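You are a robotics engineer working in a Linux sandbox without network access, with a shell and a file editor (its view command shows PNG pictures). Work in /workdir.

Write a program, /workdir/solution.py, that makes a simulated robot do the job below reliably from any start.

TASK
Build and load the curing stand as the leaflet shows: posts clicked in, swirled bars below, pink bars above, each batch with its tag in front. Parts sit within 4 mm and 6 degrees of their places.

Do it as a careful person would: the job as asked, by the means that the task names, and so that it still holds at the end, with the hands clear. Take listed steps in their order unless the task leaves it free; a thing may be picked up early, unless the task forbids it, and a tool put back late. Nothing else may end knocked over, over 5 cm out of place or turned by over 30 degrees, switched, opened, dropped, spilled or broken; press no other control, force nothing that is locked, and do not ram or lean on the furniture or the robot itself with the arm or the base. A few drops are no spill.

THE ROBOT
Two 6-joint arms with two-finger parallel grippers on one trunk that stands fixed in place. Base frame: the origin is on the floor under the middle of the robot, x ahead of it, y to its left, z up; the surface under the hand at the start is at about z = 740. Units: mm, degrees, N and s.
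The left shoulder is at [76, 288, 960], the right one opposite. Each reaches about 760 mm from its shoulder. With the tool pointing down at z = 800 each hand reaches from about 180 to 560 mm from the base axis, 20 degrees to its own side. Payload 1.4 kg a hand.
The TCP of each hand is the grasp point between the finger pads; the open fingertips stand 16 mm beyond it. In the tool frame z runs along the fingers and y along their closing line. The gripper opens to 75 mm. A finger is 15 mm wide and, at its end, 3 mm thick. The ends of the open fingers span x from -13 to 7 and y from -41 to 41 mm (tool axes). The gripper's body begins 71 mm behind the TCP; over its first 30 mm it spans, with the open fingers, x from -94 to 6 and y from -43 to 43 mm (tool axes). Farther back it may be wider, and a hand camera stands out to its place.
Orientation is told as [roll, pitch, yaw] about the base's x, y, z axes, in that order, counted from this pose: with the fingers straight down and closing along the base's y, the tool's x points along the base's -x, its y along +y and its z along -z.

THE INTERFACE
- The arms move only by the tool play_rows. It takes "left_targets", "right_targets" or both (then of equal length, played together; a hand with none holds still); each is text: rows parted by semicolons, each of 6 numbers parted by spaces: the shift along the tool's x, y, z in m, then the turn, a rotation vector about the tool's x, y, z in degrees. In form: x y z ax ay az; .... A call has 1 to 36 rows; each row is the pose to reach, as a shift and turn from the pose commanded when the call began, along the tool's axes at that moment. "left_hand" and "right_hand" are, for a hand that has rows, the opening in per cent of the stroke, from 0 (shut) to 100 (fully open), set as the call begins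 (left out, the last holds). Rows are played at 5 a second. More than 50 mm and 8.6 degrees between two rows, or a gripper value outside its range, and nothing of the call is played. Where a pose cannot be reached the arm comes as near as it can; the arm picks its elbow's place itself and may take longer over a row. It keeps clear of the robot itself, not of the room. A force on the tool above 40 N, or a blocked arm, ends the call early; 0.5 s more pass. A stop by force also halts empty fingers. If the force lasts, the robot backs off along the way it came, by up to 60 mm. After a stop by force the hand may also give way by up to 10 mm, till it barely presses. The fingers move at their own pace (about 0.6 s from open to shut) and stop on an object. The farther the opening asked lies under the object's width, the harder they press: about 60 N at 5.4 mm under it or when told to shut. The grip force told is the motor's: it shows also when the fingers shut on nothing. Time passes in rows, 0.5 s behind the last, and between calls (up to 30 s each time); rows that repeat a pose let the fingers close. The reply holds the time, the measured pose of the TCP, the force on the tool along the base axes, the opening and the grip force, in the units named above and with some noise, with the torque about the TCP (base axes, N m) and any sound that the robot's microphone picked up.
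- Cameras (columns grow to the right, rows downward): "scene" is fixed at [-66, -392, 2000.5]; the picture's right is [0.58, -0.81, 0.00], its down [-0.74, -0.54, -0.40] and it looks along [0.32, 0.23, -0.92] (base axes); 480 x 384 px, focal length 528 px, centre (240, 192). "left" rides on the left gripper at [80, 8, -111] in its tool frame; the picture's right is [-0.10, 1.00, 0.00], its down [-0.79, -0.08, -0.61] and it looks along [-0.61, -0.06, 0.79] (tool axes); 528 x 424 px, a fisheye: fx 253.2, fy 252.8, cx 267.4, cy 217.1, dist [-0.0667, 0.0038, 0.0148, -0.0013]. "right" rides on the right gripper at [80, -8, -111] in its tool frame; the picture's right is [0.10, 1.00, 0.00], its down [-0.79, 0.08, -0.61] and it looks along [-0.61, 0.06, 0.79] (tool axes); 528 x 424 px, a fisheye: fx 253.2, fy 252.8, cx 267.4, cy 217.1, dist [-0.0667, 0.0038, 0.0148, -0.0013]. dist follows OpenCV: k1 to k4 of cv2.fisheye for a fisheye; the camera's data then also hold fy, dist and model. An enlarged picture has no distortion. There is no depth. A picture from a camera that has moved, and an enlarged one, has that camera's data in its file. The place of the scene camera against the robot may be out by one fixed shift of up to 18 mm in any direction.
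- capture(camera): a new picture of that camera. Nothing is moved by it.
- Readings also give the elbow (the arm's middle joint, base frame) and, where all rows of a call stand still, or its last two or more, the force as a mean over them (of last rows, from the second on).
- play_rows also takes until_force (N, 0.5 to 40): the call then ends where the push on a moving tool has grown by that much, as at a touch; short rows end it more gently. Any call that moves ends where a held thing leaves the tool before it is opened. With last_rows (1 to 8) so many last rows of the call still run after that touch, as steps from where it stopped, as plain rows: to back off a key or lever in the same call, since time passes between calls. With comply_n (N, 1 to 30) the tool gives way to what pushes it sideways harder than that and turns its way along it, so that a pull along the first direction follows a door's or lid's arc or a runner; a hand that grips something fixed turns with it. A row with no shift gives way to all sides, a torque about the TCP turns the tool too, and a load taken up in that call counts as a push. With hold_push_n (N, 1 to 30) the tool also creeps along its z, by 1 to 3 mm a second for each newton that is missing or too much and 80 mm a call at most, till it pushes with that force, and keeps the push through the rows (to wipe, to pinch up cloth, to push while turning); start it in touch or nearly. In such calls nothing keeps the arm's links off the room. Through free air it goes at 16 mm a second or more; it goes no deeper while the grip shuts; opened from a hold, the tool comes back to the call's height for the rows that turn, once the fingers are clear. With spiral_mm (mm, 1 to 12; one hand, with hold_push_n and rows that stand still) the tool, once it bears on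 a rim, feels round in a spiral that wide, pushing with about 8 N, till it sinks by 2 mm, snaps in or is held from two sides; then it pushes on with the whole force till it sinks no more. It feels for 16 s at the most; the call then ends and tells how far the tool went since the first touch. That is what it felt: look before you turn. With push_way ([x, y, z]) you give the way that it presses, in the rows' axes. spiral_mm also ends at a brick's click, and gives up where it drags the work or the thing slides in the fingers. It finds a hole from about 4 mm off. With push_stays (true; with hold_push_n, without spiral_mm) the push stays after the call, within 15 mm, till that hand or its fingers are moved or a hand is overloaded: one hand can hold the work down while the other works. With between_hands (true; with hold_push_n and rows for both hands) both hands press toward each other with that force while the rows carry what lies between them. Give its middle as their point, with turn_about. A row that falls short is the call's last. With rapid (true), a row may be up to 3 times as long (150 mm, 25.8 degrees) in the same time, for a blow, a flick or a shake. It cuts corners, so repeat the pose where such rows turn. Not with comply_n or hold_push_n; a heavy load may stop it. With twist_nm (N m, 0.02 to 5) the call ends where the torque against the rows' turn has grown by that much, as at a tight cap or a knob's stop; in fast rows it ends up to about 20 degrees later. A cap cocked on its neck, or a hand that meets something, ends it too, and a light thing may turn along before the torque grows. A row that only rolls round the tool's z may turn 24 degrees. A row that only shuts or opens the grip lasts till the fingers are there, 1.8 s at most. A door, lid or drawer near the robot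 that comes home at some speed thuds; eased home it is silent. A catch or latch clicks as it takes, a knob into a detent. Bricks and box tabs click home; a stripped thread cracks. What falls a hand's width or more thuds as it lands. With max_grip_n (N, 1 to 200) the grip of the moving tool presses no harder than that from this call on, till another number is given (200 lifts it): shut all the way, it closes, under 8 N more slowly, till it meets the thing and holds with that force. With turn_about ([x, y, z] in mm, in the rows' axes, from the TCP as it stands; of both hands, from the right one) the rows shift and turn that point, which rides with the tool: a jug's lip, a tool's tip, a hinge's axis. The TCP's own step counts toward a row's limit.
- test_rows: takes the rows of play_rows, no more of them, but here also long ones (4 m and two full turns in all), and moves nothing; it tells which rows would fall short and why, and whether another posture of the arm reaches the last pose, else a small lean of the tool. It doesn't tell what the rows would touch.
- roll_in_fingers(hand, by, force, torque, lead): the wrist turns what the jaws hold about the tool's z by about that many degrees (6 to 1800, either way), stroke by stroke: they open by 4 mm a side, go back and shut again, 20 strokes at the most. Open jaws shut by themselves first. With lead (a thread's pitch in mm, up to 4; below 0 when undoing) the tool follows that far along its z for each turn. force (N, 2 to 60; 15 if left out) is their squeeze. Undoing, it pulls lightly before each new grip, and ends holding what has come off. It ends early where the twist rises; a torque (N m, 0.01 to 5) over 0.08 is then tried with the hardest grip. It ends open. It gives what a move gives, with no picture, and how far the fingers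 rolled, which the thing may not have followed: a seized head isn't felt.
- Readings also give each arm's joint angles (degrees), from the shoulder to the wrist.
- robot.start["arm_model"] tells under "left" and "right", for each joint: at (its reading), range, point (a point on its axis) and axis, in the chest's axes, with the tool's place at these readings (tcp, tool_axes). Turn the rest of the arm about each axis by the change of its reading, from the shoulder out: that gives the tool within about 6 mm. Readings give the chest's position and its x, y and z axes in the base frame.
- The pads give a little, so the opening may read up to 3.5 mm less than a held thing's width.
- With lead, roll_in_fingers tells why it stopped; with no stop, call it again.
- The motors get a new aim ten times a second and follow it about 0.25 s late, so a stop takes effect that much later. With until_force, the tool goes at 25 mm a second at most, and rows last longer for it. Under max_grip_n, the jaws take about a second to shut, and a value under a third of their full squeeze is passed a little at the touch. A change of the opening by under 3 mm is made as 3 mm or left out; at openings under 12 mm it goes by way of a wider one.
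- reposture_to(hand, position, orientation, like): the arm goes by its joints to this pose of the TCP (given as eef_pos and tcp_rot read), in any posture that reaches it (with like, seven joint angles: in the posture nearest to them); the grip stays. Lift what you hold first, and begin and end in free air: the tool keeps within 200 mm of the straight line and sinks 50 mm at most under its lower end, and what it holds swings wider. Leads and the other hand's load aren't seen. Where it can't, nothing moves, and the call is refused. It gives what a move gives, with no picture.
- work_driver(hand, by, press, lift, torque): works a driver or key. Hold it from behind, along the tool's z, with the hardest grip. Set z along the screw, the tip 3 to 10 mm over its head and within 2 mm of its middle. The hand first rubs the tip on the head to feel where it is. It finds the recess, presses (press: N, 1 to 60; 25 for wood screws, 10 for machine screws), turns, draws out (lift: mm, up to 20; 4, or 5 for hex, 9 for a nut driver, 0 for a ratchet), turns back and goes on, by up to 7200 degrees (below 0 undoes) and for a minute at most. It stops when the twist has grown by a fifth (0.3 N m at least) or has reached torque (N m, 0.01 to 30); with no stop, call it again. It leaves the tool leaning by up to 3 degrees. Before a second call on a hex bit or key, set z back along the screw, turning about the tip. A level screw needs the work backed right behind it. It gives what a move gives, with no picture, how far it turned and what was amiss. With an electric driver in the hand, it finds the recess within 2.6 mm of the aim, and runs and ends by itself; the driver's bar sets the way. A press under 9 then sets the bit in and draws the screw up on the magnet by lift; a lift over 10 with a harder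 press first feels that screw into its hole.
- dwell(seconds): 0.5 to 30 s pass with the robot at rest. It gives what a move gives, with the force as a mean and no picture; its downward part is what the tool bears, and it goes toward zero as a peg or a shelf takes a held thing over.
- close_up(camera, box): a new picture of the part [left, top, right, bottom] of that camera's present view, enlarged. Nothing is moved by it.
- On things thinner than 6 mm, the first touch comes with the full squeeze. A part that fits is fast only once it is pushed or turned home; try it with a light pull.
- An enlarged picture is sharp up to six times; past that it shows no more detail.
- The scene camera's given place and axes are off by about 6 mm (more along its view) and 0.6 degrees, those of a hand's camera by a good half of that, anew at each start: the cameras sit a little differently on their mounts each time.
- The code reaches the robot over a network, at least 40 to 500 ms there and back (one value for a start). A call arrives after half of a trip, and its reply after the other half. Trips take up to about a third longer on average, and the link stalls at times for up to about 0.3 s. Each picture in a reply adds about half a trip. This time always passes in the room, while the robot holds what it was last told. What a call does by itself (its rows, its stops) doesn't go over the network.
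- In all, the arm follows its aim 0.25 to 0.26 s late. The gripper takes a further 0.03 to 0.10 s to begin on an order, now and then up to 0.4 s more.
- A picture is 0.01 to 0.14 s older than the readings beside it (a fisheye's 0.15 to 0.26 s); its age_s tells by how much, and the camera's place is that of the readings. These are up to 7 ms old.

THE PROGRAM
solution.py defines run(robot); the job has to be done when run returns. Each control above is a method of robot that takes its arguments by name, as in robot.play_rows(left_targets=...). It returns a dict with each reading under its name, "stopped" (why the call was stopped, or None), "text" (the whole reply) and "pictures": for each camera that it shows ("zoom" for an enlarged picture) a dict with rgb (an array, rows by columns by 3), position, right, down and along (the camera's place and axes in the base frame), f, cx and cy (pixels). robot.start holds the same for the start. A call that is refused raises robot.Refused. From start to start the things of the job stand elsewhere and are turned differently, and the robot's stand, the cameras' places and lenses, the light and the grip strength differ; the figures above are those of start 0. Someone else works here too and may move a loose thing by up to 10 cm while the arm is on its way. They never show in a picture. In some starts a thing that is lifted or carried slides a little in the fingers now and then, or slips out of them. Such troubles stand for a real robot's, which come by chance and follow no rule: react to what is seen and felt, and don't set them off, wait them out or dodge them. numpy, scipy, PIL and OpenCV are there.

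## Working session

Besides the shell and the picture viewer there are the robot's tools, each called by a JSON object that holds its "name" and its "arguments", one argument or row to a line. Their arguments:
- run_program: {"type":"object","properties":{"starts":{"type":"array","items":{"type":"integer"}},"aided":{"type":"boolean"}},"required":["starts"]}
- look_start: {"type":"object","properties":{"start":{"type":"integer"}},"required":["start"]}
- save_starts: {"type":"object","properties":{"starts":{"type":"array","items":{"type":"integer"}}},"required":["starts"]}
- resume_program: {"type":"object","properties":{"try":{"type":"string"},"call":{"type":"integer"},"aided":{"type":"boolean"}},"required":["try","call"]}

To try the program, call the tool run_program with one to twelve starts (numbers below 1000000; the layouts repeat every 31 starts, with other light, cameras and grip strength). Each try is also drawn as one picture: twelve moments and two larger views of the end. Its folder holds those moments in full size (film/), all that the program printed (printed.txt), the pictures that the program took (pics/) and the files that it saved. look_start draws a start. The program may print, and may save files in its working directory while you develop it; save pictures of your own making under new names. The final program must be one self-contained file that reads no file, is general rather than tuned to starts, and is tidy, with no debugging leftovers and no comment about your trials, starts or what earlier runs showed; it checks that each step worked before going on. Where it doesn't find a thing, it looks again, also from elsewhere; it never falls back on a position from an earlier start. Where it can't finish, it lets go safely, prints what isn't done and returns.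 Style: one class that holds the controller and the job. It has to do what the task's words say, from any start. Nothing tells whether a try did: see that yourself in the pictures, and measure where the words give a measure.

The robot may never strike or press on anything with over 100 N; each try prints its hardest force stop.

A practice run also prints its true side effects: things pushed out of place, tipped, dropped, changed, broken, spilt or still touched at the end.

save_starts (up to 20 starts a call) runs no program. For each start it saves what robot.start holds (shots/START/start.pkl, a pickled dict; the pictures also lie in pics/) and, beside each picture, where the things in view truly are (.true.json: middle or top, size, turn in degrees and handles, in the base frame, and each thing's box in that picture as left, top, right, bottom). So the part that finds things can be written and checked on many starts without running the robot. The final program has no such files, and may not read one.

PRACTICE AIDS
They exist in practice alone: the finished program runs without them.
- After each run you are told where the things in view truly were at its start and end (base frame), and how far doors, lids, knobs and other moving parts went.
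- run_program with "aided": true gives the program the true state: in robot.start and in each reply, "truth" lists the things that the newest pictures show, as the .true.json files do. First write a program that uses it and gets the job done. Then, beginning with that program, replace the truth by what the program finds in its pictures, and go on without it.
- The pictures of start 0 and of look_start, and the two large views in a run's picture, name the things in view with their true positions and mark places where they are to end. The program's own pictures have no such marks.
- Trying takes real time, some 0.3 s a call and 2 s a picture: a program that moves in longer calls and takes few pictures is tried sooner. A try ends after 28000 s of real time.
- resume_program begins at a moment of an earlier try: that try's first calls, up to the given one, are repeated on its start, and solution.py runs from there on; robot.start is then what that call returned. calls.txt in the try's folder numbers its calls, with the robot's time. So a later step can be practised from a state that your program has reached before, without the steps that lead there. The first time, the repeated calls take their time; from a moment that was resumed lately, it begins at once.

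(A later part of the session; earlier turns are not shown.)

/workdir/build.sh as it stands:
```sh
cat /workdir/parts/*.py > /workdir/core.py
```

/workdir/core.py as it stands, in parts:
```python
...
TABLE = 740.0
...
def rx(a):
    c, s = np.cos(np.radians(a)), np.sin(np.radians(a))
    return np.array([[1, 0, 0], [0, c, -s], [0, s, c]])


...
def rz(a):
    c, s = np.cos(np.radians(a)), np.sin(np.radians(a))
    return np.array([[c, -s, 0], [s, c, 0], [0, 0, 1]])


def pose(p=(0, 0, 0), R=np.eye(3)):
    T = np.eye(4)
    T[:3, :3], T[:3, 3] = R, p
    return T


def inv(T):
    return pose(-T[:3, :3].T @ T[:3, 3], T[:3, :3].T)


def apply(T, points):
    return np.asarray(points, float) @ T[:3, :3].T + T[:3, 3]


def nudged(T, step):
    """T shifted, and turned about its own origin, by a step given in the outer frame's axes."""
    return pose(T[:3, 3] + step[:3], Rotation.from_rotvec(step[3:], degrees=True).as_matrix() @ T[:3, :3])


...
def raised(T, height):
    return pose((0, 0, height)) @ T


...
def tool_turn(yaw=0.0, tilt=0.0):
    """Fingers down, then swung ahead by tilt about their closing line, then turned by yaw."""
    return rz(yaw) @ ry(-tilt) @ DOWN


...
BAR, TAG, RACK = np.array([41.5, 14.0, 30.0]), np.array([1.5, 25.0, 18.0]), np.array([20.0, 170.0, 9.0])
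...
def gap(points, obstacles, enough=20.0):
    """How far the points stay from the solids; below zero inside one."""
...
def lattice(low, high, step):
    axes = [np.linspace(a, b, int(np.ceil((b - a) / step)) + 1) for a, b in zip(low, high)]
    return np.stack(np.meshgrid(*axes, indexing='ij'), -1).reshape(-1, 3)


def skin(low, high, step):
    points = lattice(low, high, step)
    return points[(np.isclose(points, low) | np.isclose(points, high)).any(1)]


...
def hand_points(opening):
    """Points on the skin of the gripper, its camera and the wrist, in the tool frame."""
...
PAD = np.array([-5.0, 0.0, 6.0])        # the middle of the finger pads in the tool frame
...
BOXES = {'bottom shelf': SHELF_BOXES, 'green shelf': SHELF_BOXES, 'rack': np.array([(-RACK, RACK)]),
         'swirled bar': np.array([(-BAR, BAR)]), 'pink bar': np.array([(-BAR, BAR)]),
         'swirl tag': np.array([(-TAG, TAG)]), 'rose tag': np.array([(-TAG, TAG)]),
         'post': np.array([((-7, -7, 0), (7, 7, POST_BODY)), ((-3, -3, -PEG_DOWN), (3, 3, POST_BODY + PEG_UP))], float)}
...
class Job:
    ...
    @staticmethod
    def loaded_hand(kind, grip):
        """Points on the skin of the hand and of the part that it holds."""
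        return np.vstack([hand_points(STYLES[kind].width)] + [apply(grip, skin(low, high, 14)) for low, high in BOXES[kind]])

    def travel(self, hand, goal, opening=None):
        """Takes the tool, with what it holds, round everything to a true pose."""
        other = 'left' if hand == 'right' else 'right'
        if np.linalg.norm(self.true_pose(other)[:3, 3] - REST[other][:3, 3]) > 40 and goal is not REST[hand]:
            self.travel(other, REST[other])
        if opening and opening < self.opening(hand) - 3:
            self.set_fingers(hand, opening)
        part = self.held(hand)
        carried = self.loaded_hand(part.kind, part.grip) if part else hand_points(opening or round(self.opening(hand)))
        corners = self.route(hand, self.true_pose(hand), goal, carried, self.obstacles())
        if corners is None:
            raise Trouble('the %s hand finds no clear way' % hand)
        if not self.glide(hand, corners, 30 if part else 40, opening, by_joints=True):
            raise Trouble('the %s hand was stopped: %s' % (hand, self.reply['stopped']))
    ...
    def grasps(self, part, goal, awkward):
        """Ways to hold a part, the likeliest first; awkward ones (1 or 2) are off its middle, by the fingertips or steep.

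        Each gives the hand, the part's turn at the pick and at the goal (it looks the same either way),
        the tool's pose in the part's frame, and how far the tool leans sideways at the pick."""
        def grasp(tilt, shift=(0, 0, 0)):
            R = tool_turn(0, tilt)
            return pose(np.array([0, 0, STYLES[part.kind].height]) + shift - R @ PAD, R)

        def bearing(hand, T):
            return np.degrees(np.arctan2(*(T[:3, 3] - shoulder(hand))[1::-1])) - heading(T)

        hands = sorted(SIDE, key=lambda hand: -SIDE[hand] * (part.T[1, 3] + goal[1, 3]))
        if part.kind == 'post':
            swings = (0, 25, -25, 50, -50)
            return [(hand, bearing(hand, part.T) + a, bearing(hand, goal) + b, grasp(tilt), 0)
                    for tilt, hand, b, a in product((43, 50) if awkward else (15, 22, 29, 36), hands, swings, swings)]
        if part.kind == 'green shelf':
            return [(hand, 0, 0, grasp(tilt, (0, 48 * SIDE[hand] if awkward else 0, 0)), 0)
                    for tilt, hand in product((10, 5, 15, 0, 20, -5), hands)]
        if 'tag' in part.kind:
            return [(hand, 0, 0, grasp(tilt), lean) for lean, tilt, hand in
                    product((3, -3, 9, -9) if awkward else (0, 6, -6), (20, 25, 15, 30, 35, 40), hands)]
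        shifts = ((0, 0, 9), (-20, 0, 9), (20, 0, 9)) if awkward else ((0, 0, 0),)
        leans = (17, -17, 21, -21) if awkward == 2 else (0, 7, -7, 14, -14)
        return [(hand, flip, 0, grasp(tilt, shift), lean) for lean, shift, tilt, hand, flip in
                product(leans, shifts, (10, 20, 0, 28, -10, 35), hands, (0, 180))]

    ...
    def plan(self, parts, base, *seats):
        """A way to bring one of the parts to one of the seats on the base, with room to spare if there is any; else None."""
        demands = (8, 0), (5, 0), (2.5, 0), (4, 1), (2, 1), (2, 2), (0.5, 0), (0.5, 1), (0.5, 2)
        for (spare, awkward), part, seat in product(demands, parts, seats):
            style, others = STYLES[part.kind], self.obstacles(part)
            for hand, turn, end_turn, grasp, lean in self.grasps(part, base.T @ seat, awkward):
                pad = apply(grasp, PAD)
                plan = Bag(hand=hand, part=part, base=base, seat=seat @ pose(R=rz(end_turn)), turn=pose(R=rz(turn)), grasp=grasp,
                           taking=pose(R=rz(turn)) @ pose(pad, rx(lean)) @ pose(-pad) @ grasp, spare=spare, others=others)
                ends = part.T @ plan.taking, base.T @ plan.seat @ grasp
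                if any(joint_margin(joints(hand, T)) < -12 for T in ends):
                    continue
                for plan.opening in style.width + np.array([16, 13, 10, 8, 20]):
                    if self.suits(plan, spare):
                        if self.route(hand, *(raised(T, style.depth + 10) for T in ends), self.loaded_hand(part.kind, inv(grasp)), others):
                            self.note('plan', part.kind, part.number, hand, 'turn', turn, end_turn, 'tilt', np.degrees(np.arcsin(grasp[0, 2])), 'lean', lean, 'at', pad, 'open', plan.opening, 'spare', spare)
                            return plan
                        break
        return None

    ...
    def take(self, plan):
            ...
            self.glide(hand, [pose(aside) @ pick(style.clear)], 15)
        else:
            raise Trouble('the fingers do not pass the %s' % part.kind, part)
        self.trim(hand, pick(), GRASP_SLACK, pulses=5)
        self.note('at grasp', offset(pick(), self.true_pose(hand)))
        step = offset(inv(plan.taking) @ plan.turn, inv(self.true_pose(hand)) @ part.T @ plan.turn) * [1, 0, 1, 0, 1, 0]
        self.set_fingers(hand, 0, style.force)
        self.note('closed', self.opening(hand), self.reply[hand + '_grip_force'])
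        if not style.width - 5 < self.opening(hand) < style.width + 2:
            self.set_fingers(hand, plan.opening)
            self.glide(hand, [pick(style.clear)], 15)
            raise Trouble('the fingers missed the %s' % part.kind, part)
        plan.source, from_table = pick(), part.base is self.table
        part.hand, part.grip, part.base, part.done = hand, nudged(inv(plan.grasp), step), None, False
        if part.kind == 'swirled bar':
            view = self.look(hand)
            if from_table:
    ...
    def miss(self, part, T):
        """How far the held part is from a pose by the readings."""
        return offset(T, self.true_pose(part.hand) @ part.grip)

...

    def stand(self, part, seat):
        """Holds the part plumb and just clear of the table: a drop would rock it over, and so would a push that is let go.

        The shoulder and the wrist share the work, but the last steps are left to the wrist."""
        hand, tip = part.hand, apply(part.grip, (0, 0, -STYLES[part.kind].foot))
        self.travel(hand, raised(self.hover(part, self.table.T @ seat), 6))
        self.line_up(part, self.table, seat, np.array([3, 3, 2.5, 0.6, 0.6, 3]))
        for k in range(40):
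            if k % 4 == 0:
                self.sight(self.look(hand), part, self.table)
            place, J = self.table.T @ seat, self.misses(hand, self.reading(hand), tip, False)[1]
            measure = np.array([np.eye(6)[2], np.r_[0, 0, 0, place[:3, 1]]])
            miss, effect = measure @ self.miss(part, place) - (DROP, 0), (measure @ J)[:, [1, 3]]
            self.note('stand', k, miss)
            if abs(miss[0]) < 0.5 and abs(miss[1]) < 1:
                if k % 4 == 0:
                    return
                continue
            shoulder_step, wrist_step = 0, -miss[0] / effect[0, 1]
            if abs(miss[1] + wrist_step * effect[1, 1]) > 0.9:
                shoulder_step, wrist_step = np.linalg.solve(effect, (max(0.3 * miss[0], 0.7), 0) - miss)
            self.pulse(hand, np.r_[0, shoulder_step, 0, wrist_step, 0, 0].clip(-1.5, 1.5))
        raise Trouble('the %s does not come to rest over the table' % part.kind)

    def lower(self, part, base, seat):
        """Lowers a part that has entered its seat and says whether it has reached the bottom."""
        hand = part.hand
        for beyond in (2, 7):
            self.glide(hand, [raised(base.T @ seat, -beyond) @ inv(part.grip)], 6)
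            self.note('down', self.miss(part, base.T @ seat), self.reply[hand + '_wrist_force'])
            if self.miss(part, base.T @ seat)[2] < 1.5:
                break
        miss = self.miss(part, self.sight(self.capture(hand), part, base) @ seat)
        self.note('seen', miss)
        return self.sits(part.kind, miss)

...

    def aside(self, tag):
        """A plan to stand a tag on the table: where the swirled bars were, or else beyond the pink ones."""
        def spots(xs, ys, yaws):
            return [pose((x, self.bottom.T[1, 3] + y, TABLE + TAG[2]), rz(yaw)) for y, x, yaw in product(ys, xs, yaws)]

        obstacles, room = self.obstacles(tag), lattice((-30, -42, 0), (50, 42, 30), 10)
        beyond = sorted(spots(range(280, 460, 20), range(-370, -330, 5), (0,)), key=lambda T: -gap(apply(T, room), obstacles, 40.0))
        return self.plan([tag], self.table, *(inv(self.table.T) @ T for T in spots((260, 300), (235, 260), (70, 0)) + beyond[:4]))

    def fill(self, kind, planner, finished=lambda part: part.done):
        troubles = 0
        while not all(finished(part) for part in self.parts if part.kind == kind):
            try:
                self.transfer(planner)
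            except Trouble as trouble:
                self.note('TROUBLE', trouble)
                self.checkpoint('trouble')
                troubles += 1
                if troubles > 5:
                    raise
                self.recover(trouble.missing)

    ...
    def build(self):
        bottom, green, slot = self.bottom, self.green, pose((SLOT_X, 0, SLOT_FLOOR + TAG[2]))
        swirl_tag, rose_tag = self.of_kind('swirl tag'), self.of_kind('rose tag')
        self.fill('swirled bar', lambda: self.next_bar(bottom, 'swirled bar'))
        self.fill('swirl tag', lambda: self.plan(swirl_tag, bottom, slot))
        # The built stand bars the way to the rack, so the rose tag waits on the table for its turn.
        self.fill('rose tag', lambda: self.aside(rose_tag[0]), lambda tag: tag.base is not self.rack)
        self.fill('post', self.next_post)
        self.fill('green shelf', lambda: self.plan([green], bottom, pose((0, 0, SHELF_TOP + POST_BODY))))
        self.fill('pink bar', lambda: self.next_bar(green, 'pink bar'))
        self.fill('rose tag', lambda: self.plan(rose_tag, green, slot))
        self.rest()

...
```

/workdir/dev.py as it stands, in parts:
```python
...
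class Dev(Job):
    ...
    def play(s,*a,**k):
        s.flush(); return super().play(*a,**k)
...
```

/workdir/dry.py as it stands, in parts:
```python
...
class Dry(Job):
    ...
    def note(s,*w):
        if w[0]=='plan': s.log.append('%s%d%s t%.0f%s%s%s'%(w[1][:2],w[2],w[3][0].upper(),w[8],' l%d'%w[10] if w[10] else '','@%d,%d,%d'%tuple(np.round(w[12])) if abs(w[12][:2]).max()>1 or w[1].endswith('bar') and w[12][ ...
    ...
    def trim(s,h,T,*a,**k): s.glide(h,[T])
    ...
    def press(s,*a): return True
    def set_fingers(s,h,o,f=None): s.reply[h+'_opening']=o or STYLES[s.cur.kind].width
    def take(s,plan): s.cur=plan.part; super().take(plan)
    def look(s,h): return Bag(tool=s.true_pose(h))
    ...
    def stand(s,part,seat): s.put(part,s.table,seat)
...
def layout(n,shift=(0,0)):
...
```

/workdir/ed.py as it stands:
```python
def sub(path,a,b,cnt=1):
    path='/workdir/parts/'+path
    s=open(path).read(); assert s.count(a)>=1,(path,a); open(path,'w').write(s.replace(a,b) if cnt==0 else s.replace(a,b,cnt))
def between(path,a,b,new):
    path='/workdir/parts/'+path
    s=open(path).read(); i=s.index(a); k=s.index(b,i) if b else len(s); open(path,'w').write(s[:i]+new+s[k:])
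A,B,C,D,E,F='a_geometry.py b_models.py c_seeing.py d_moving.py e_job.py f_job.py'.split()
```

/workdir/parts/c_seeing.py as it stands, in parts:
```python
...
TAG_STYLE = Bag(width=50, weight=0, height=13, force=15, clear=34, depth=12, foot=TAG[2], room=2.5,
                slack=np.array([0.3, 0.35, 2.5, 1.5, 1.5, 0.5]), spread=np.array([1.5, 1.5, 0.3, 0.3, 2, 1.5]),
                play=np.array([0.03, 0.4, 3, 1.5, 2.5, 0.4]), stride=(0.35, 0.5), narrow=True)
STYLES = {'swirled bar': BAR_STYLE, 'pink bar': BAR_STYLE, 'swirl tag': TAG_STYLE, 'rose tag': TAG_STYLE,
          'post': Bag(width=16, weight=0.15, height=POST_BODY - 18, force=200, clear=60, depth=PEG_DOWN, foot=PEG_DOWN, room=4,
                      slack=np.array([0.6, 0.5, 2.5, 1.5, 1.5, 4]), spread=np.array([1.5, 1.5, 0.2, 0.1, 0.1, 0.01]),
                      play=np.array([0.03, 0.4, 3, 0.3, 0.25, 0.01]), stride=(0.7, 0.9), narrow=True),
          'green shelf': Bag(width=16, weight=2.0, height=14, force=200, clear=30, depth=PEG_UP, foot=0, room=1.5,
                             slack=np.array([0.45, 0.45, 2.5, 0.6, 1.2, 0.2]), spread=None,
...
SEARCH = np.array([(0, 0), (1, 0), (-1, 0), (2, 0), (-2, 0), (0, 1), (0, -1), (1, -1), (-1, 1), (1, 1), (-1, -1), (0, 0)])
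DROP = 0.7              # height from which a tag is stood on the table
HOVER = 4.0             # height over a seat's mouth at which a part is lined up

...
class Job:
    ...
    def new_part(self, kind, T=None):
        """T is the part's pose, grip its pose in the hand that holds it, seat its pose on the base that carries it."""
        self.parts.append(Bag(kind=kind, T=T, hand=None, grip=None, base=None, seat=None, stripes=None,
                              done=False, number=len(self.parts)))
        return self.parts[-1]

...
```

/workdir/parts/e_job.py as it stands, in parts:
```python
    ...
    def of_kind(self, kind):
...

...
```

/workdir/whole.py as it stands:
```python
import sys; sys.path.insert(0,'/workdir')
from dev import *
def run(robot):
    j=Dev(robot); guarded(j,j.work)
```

```bash
cd /workdir && for r in runs/035_*; do echo $r; grep -E 'TRUTH|result rose|TROUBLE' $r/log.txt | cut -c1-160 | head -14; done
```

```text
runs/035_start33
187 324 TROUBLE the swirled bar is not where it was
336 546 TRUTH held [272.0 216.0 760.0] tilt 3 [741.0 778.0] believed [262.6 213.4 759.1] pitch 0.80 roll 0.01
339 550 result rose tag [-0.55 0.09 0.00 -0.01 0.04 0.04] 0.03
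339 550 TRUTH free [266.0 201.0 741.0] tilt 90 [740.0 743.0] believed [262.6 213.5 758.1] pitch -0.01 roll 0.01
339 550 TROUBLE the rose tag is not seen in its place
runs/035_start35
162 311 TROUBLE the swirled bar is not where it was
283 504 TRUTH held [349.0 -283.0 759.0] tilt 1 [740.0 777.0] believed [358.8 -274.7 758.4] pitch -0.27 roll -0.25
286 508 result rose tag [-0.93 -0.76 -0.02 0.09 0.44 -0.30] 0.95
286 508 TRUTH free [350.0 -283.0 758.0] tilt 0 [740.0 776.0] believed [359.1 -274.5 758.0] pitch -0.04 roll -0.01
309 533 TRUTH held [349.0 -281.0 758.0] tilt 1 [740.0 776.0] believed [356.8 -273.7 759.1] pitch -0.51 roll 0.14
312 537 result rose tag [0.74 1.07 -1.04 -3.9 -1.78 -3.6] 0.81
312 537 TRUTH free [365.0 -281.0 741.0] tilt 90 [740.0 743.0] believed [356.9 -273.7 758.0] pitch -0.04 roll -0.01
320 553 TROUBLE the fingers missed the rose tag
runs/035_start36
164 295 TROUBLE the swirled bar is not where it was
260 454 TRUTH held [272.0 158.0 759.0] tilt 1 [740.0 777.0] believed [263.4 155.5 759.0] pitch -0.28 roll -0.60
263 459 result rose tag [0.39 0.14 0.44 -0.03 0.20 -0.28] 0.98
263 459 TRUTH free [272.0 158.0 758.0] tilt 0 [740.0 776.0] believed [263.4 155.6 758.0] pitch -0.01 roll 0.00
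283 479 TRUTH held [272.0 159.0 759.0] tilt 0 [741.0 777.0] believed [263.4 157.0 758.9] pitch -0.21 roll 0.16
286 483 result rose tag [-0.12 -1.47 1.75 0.58 -0.19 0.03] 0.96
286 483 TRUTH free [272.0 159.0 758.0] tilt 0 [740.0 776.0] believed [263.4 157.0 758.0] pitch -0.01 roll 0.00
314 510 TRUTH held [273.0 159.0 758.0] tilt 0 [740.0 776.0] believed [264.1 156.1 758.3] pitch -0.30 roll -0.40
317 514 result rose tag [-1.03 0.59 0.00 0.06 0.05 0.05] 0.01
317 514 TRUTH free [265.0 144.0 741.0] tilt 90 [740.0 743.0] believed [264.1 156.1 758.0] pitch -0.01 roll -0.00
317 514 TROUBLE the rose tag is not seen in its place
runs/035_start37
155 295 TROUBLE the swirled bar is not where it was
335 573 TROUBLE the rose tag does not come to rest over the table
406 644 TROUBLE the rose tag does not come to rest over the table
480 719 TROUBLE the rose tag does not come to rest over the table
683 902 TRUTH held [319.0 -265.0 758.0] tilt 41 [744.0 773.0] believed [312.2 -267.9 758.1] pitch -0.86 roll 0.03
686 906 result rose tag [-2.05 -0.49 -10.2 -0.49 2.94 -1.37] 0.42
686 906 TRUTH free [321.0 -267.0 741.0] tilt 90 [740.0 743.0] believed [312.1 -267.8 757.9] pitch -0.01 roll -0.02
686 906 TROUBLE the rose tag is not seen in its place
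693 924 TROUBLE no arm reaches
695 931 TROUBLE no arm reaches
697 934 TROUBLE no arm reaches
699 938 TROUBLE no arm reaches
701 941 TROUBLE no arm reaches
703 945 TROUBLE no arm reaches
runs/035_start39
168 323 TROUBLE the swirled bar is not where it was
344 587 TROUBLE the rose tag does not come to rest over the table
415 662 TROUBLE the rose tag does not come to rest over the table
484 736 TROUBLE the rose tag does not come to rest over the table
553 810 TROUBLE the rose tag does not come to rest over the table
624 885 TROUBLE the rose tag does not come to rest over the table
693 960 TROUBLE the rose tag does not come to rest over the table
762 1034 TROUBLE the rose tag does not come to rest over the table
runs/035_start40
172 290 TROUBLE the swirled bar is not where it was
341 522 TRUTH held [269.0 118.0 759.0] tilt 2 [740.0 777.0] believed [262.1 121.4 758.7] pitch 0.58 roll -0.24
344 526 result rose tag [-0.51 -0.83 -0.70 3.5 -1.24 -0.70] 0.74
344 526 TRUTH free [275.0 134.0 741.0] tilt 90 [740.0 743.0] believed [262.1 121.4 758.0] pitch 0.01 roll 0.01
354 544 TROUBLE the fingers missed the rose tag
```

```bash
cd /workdir && K=swir python3 st.py runs/035_* | cut -c1-150
```

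```text
runs/035_start33
 23 swirb7R t35 t50 L6 p11 | in -0.9,-1.0,-4 | dn -1 | res -0,-1,-0 0.99 
 54 swirb11L t28 t50 L6 p4 | in -1.3,1.1,-7 | dn 2 -1 | res 1,-1,0 0.89 
 81 swirb10L t20 t49 L6 p12 | in -1.4,1.4,-5 | dn 0 | res -2,1,-1 0.85 
 112 swirb9L t10 t51 L7 p15 | in -1.3,0.8,-6 | dn 1 | res -0,-0,0 0.94 
 146 swirb8L t10 t58 L7 p20 | in -1.7,1.3,-5 | dn -0 | res -1,1,1 0.98 
 185 swirb12L t10 t23 L4 p0 | in  | dn  | res  TROUBLE the swirled bar is not where it was
 194 swirb12L t-10 t90 L11 p20 | in 0.1,0.4,-1 0.1,0.4,-0 1.0,0.7,-0 1.0,0.8,-0 -4.2,0.8,-5 | dn 3 1 | res -1,-0,-0 0.99 
 250 swirt19L t20 t67 L8 p23 | in -1.3,1.0,-0 -1.5,1.0,-0 -0.5,0.9,-4 | dn -1 | res -1,1,1 1.00 
 307 roset20R t25 t84 L12 p8 | in  | dn  | res -1,0,0 0.03 TROUBLE the rose tag is not seen in its
runs/035_start35
 23 swirb12L t10 t54 L6 p5 | in -1.3,1.2,-6 | dn 0 | res 1,1,1 0.95 
 49 swirb8L t28 t7 L1 p0 | in  | dn  | res  
 51 swirb7L t10 t49 L6 p8 | in -0.9,1.8,-7 | dn 1 | res -1,2,-0 0.97 
 79 swirb11L t10 t51 L6 p13 | in -2.1,1.1,-8 | dn 1 | res -1,-0,-0 0.95 
 111 swirb10L t10 t48 L6 p10 | in -1.6,1.1,-4 | dn -1 | res -2,0,-0 0.94 
 140 swirb9L t10 t37 L5 p3 | in -2.4,0.7,-5 | dn -0 | res -1,-0,0 0.98 
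 160 swirb8L t10 t27 L4 p0 | in  | dn  | res  TROUBLE the swirled bar is not where it was
 169 swirb8L t20 t57 L6 p11 | in -0.8,0.8,-4 | dn -1 | res -0,-1,-0 0.97 
 200 swirt19L t20 t54 L4 p20 | in -0.3,0.9,-4 | dn -0 | res 1,1,0 1.00 
 312 roset20R t20 t57 L6 p2 | in  | dn  | res  TROUBLE the fingers missed the rose tag
runs/035_start36
 23 swirb8R t20 t45 L6 p8 | in -1.2,-0.3,-5 | dn -1 | res -1,1,-1 0.95 
 51 swirb10R t35 t42 L6 p7 | in -2.3,-0.7,-6 | dn -0 | res -2,1,-0 0.80 
 77 swirb12L t35 t58 L6 p11 | in 0.7,1.4,-4 | dn -1 | res -2,0,-0 0.95 
 110 swirb7L t20 t41 L6 p5 | in -1.2,1.2,-6 | dn 1 | res -2,1,-0 0.94 
 135 swirb9L t10 t43 L7 p8 | in -2.2,1.6,-6 | dn 0 | res -1,1,-0 0.96 
 162 swirb11L t10 t24 L4 p0 | in  | dn  | res  TROUBLE the swirled bar is not where it was
 171 swirb11L t10 t55 L6 p6 | in -1.6,0.7,-5 | dn 1 | res -1,1,-0 0.97 
 197 swirt19L t20 t46 L8 p11 | in -0.6,0.4,-1 -0.5,0.5,-4 | dn -0 | res 1,1,0 1.00 
 286 roset20R t20 t62 L12 p10 | in  | dn  | res -1,1,0 0.01 TROUBLE the rose tag is not seen in its
runs/035_start37
 23 swirb9L t20 t52 L6 p5 | in -0.9,0.7,-5 | dn -2 | res -1,1,-0 0.88 
 49 swirb8L t10 t44 L5 p7 | in -2.5,1.1,-6 | dn -1 | res -2,1,-0 0.98 
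 74 swirb7L t10 t46 L7 p8 | in -2.1,0.3,-5 | dn 1 | res -0,1,0 0.85 
 102 swirb11L t10 t39 L5 p4 | in -2.2,0.9,-6 | dn 1 | res -2,1,0 0.92 
 124 swirb10L t10 t45 L7 p6 | in -1.4,0.3,-2 -1.9,0.4,-3 -2.1,0.4,-3 | dn 1 | res -1,0,0 0.93 
 153 swirb12L t10 t28 L4 p0 | in  | dn  | res  TROUBLE the swirled bar is not where it was
 162 swirb12L t10 t23 L1 p0 | in  | dn  | res  
 166 swirb12L t20 t58 L6 p14 | in -1.2,-0.1,-3 -2.9,0.2,-6 | dn 1 | res -0,0,0 0.95 
 201 swirt19L t20 t62 L7 p18 | in -0.5,0.4,-0 -0.6,0.6,-0 0.2,0.4,-4 | dn -0 | res -0,1,1 1.00 
 255 roset20R t15 t478 L61 p225 | in  | dn  | res -2,-0,-10 0.42 TROUBLE the rose tag does not come to rest TROUBLE the rose tag does not come to rest
runs/035_start39
 23 swirb8L t20 t58 L6 p7 | in -1.0,1.6,-6 | dn 0 | res -1,-0,0 0.89 
 51 swirb11L t20 t46 L6 p8 | in -1.3,0.6,-4 | dn -2 | res -1,-0,0 0.96 
 78 swirb9L t10 t57 L6 p15 | in -2.1,1.7,-6 | dn 0 | res -1,1,-0 0.82 
 112 swirb12L t10 t46 L6 p7 | in -1.9,0.8,-5 | dn -0 | res -1,1,-0 0.86 
 138 swirb7L t10 t47 L6 p10 | in -2.6,0.6,-6 | dn 1 | res 0,1,0 0.90 
 166 swirb10L t10 t29 L4 p0 | in  | dn  | res  TROUBLE the swirled bar is not where it was
 175 swirb10L t10 t87 L11 p15 | in 1.5,-0.1,3 1.7,-0.1,3 1.9,-0.2,3 4.4,-0.8,3 4.6,-0.9,3 4.9,-1.0,3 -2.9,1.2,-6 | dn 2 2 | res -1,1,0 0.92 
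 229 swirt19L t20 t47 L5 p12 | in -0.3,0.5,-6 | dn -0 | res -1,1,0 0.98 
 262 roset20R t20 t576 L94 p299 | in  | dn  | res  TROUBLE the rose tag does not come to rest TROUBLE the rose tag does not come to rest TROUBLE the r
runs/035_start40
 23 swirb10R t10 t45 L6 p9 | in -1.5,-0.8,-5 | dn -1 | res -0,-1,-0 0.95 
 51 swirb9R t20 t45 L6 p12 | in -1.9,-0.3,-5 | dn -1 | res -1,1,-0 0.96 
 82 swirb8R t20 t38 L6 p6 | in -0.5,-1.0,-3 -1.5,-1.2,-5 | dn -1 | res -2,1,-1 0.94 
 108 swirb12R t35 t43 L6 p10 | in -1.1,-0.6,-4 | dn -1 | res -1,0,-0 0.95 
 137 swirb7L t28 t52 L6 p12 | in -0.9,0.3,-4 | dn -1 | res -1,1,0 0.95 
 170 swirb11L t20 t25 L4 p0 | in  | dn  | res  TROUBLE the swirled bar is not where it was
 179 swirb11L t20 t53 L5 p4 | in -2.0,0.9,-6 | dn 2 -0 | res -0,-0,0 0.96 
 204 swirt19L t40 t4 L1 p0 | in  | dn  | res  
 206 swirt19L t30 t4 L1 p0 | in  | dn  | res  
 208 swirt19L t30 t3 L1 p0 | in  | dn  | res  
 210 swirt19L t35 t2 L1 p0 | in  | dn  | res  
 212 swirt19L t40 t106 L13 p57 | in -0.7,0.3,-0 -0.2,0.7,-3 -0.1,1.1,-4 | dn 0 | res -0,-1,0 1.00 
 344 roset20R t20 t60 L6 p4 | in  | dn  | res  TROUBLE the fingers missed the rose tag
```

```bash
cd /workdir && cp -r parts parts_bak3 && grep -n "STYLES\[" parts/*.py | cut -c1-170
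```

```text
parts/d_moving.py:43:        if part and (self.opening(hand) < 0.6 * STYLES[part.kind].width or 'left the tool' in (self.reply['stopped'] or '')):
parts/d_moving.py:54:            style = STYLES[part.kind]
parts/d_moving.py:217:        return np.vstack([hand_points(STYLES[kind].width)] + [apply(grip, skin(low, high, 14)) for low, high in BOXES[kind]])
parts/e_job.py:92:        last, views, foot, loose = part.T, [], STYLES[part.kind].foot, (2.5, 2.5, 4, 6, 4, 2.5)
parts/f_job.py:10:            return pose(np.array([0, 0, STYLES[part.kind].height]) + shift - R @ PAD, R)
parts/f_job.py:33:        hand, style = plan.hand, STYLES[plan.part.kind]
parts/f_job.py:48:            style, others = STYLES[part.kind], self.obstacles(part)
parts/f_job.py:72:            T, support = self.fit([view], part, part.T, STYLES[part.kind].spread * wide)
parts/f_job.py:84:        hand, part, style = plan.hand, plan.part, STYLES[plan.part.kind]
parts/f_job.py:97:        play, start, best = STYLES[part.kind].play, view.tool @ part.grip, 0.5
parts/f_job.py:111:        if STYLES[part.kind].narrow:
parts/f_job.py:112:            close, play = self.enlarged(view, self.foot(part)), STYLES[part.kind].play.clip(0, (0.3, 0.3, 0.3, 0.3, 1, 0.3))
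parts/f_job.py:125:        return apply(self.true_pose(part.hand) @ part.grip, (0, 0, -STYLES[part.kind].foot))
parts/f_job.py:128:        hand, part, style, aside = plan.hand, plan.part, STYLES[plan.part.kind], np.zeros(3)
parts/f_job.py:169:        style = STYLES[kind]
parts/f_job.py:182:            tip = apply(part.grip, (0, 0, -STYLES[part.kind].foot))
parts/f_job.py:209:                return np.abs(miss[3:5]).max() < 5 and np.abs(miss[:2]).max() < (3 if STYLES[part.kind].narrow else 6)
parts/f_job.py:210:            if flex > (0.8 if STYLES[part.kind].narrow else 1.6) or before - 0.7 < miss[2] < 1:
parts/f_job.py:212:                if STYLES[part.kind].narrow and miss[2] < 7:
parts/f_job.py:258:        hand, style, mouth = part.hand, STYLES[part.kind], self.mouth(part.kind, seat)
parts/f_job.py:278:        hand, tip = part.hand, apply(part.grip, (0, 0, -STYLES[part.kind].foot))
parts/f_job.py:318:        hand, style = part.hand, STYLES[part.kind]
parts/f_job.py:424:                self.travel(hand, raised(self.task.source, STYLES[part.kind].depth + 10))
parts/f_job.py:427:            self.set_fingers(hand, STYLES[part.kind].width + 12)
parts/f_job.py:428:            self.glide(hand, [raised(self.true_pose(hand), STYLES[part.kind].clear)], 12)
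```

```bash
cd /workdir && cat > /tmp/e11.py <<'EOF'
import sys; sys.path.insert(0,'/workdir')
from ed import *
for f in (D,E,F): sub(f,"STYLES[part.kind]","part.style",0)
sub(F,"STYLES[plan.part.kind]","plan.part.style",0)
sub(C,'''        self.parts.append(Bag(kind=kind, T=T, hand=None, grip=None, base=None, seat=None, stripes=None,
                              done=False, number=len(self.parts)))''','''        self.parts.append(Bag(kind=kind, style=STYLES.get(kind), T=T, hand=None, grip=None, base=None, seat=None,
                              stripes=None, done=False, number=len(self.parts)))''')
sub(C,"STYLES = {'swirled bar'","FACE_STYLE = Bag(**{**vars(TAG_STYLE), 'width': 3, 'force': 10})      # a tag held by its faces, not by its edges\nSTYLES = {'swirled bar'")
sub(C,"DROP = 0.7              # height from which a tag is stood on the table\n","CAGE = 7.0              # an opening within which a tag is free but cannot topple\n")
sub(D,'''    def loaded_hand(kind, grip):
        """Points on the skin of the hand and of the part that it holds."""
        return np.vstack([hand_points(STYLES[kind].width)] + [apply(grip, skin(low, high, 14)) for low, high in BOXES[kind]])''','''    def loaded_hand(part, grip):
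        """Points on the skin of the hand and of the part that it holds."""
        return np.vstack([hand_points(part.style.width)] + [apply(grip, skin(low, high, 14)) for low, high in BOXES[part.kind]])''')
sub(D,"self.loaded_hand(part.kind, part.grip)","self.loaded_hand(part, part.grip)")
sub(D,"self.opening(hand) < 0.6 * part.style.width","self.opening(hand) < 0.5 * part.style.width")
sub(F,"self.loaded_hand(part.kind, inv(grasp))","self.loaded_hand(part, inv(grasp))")
sub(F,'''        def grasp(tilt, shift=(0, 0, 0)):
            R = tool_turn(0, tilt)''','''        def grasp(tilt, shift=(0, 0, 0), yaw=0):
            R = tool_turn(yaw, tilt)''')
sub(F,'''        if 'tag' in part.kind:
            return [(hand, 0, 0, grasp(tilt), lean)''','''        if part.style is FACE_STYLE:
            return [(hand, 0, 0, grasp(tilt, (0, -8, 0), yaw), -lean * np.sign(yaw)) for lean, tilt, yaw, hand in
                    product((9, 12, 15) if awkward else (0, 3, 6), (20, 30, 10, 0, 40, -10), (90, -90), hands)]
        if 'tag' in part.kind:
            return [(hand, 0, 0, grasp(tilt), lean)''')
sub(F,'''                pad = apply(grasp, PAD)
''','''                pad = apply(grasp, PAD)
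                leaning = nudged(pose(pad), np.r_[0, 0, 0, lean * np.cross(grasp[:3, 1], [0, 0, 1])]) @ pose(-pad)
''')
sub(F,"taking=pose(R=rz(turn)) @ pose(pad, rx(lean)) @ pose(-pad) @ grasp,","taking=pose(R=rz(turn)) @ leaning @ grasp,")
sub(F,"'tilt', np.degrees(np.arcsin(grasp[0, 2]))","'tilt', np.degrees(np.arcsin(grasp[:3, 2] @ np.cross(grasp[:3, 1], [0, 0, 1])))")
sub(F,"if not style.width - 5 < self.opening(hand) < style.width + 2:","if not 0.5 * style.width < self.opening(hand) < style.width + 2:")
between(F,"    def stand(self, part, seat):","    def lower(",'''    def stand(self, tag, seat):
        """Sets a tag on the table: it settles in the barely open fingers, which then shut once more to set it plumb."""
        hand = tag.hand
        self.travel(hand, raised(self.table.T @ seat, 16) @ inv(tag.grip))
        for height in (8, 1.5):
            self.look(hand)
            self.trim(hand, raised(self.table.T @ seat, height) @ inv(tag.grip), np.array([4, 4, 1.5, 0.7, 0.7, 3]), pulses=6)
        self.note('stand', self.miss(tag, self.table.T @ seat), self.reply[hand + '_wrist_force'])
        for opening in (CAGE, 0, CAGE):
            self.set_fingers(hand, opening)
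            self.play(hand, [self.aim[hand]] * 4)
            self.note('cage', self.opening(hand), self.miss(tag, self.table.T @ seat))

''')
between(F,"    def aside(self, tag):","    def fill(",'''    def aside(self, tag):
        """A plan to stand a tag on the table: where the swirled bars were, or else beyond the pink ones."""
        def spots(xs, ys, yaws):
            return [pose((x, self.bottom.T[1, 3] + y, TABLE + TAG[2]), rz(yaw)) for y, x, yaw in product(ys, xs, yaws)]

        obstacles, room = self.obstacles(tag), lattice((-25, -35, 0), (25, 35, 30), 10)
        beyond = sorted(spots(range(300, 440, 20), range(-380, -345, 5), (-90,)), key=lambda T: -gap(apply(T, room), obstacles, 40.0))
        return self.plan([tag], self.table, *(inv(self.table.T) @ T for T in spots((280,), (245,), (0,)) + beyond[:3]))

''')
sub(F,'''        self.fill('rose tag', lambda: self.aside(rose_tag[0]), lambda tag: tag.base is not self.rack)
''','''        rose_tag[0].style = FACE_STYLE
        self.fill('rose tag', lambda: self.aside(rose_tag[0]), lambda tag: tag.base is self.table)
        rose_tag[0].style = TAG_STYLE
''')
EOF
python3 /tmp/e11.py && sh build.sh && sed -i "s/STYLES\[s.cur.kind\].width/s.cur.style.width/" dry.py && cat > dry2.py <<'EOF'
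"""only the parking of the rose tag, with shifts"""
from dry import *
for n in range(10):
    out=[]
    for sh in ((0,0),(12,0),(12,20),(-10,-20)):
        L=layout(n,sh); L['bars']=[b for b in L['bars'] if b[0]=='pink bar']; j=Dry(L); t=j.of_kind('rose tag')[0]; t.style=FACE_STYLE
        p=j.aside(t); out.append('%s y%d'%(j.log[-1][4:],(j.table.T@p.seat)[1,3]-j.bottom.T[1,3]) if p else 'NONE')
    print(n,layout(n)['rack'][:2,3].round(),' | '.join(out),flush=True)
EOF
time python3 dry2.py
```

```text
0 [ 529. -103.] R t20@0,-8,13 y245 | R t20@0,-8,13 y245 | R t20@0,-8,13 y245 | R t20@0,-8,13 y245
1 [582.  33.] R t30 l-6@0,-8,13~ y-370 | R t30 l-6@0,-8,13! y-370 | R t30 l-9@0,-8,13~ y-370 | R t20 l-6@0,-8,13 y-370
2 [531. -35.] R t30@0,-8,13 y245 | R t30@0,-8,13 y245 | R t30@0,-8,13 y245 | R t30@0,-8,13 y245
3 [602. -25.] R t30 l-6@0,-8,13~ y245 | R t30 l-9@0,-8,13~ y245 | R t30 l-9@0,-8,13~ y245 | R t30 l-6@0,-8,13 y245
4 [538.  78.] R t20@0,-8,13 y-369 | R t30@0,-8,13 y-370 | R t30@0,-8,13 y-370 | R t20@0,-8,13 y-369
5 [532. -83.] R t20@0,-8,13 y245 | R t20@0,-8,13 y245 | R t20@0,-8,13 y245 | R t20@0,-8,13 y245
6 [565.  45.] R t20 l-6@0,-8,13~ y-370 | R t20 l-6@0,-8,13! y-369 | R t20 l-6@0,-8,13! y-369 | R t10 l-3@0,-8,13~ y-369
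7 [538. -56.] R t20@0,-8,13 y244 | R t20@0,-8,13 y244 | R t20@0,-8,13 y245 | R t20@0,-8,13 y244
8 [544.  69.] R t20@0,-8,13 y-370 | R t30@0,-8,13 y-370 | R t30@0,-8,13 y-370 | R t20@0,-8,13 y-370
9 [ 592. -102.] R t40@0,-8,13 y245 | R t40 l-3@0,-8,13 y245 | R t30 l-3@0,-8,13 y245 | R t20@0,-8,13 y245
real	0m21.674s
user	0m21.659s
sys	0m0.098s
```

```bash
cd /workdir && ls && wc -l parts/*.py core.py dev.py whole.py stress.py
```

```text
__pycache__
an1.py
an2.py
an3.py
build.sh
core.py
core_run031.py
core_run033.py
crop.py
ctl0.py
dev.py
dry.py
dry.sh
dry2.py
ed.py
exp1.py
exp2.py
exp3.py
fo.py
fo2.py
ft.py
gc.py
gs.py
kin.py
ld.py
leans.py
lg.sh
lib0.py
log.txt
log6.pkl
mont.py
off.py
parts
parts_bak1
parts_bak2
parts_bak3
pics
posts_only.py
pulses.pkl
runs
seen.py
shots
sl.py
solution.py
st.py
start0
stress.py
sups.py
t1.py
t10.py
t11.py
t12.py
t13.py
t14.py
t2.py
t3.py
t4.py
t5.py
t6.py
t7.py
t8.py
t9.py
v
v1.py
v10.py
v11.py
v2.py
v3.py
v4.py
v5.py
v6.py
v7.py
v8.py
v9.py
vis0.py
w1.py
w2.py
w3.py
whole.py
z1.py
zc.py
   133 parts/a_geometry.py
   325 parts/b_models.py
   422 parts/c_seeing.py
   232 parts/d_moving.py
   148 parts/e_job.py
   461 parts/f_job.py
  1721 core.py
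    73 dev.py
     4 whole.py
    43 stress.py
  3562 total
```

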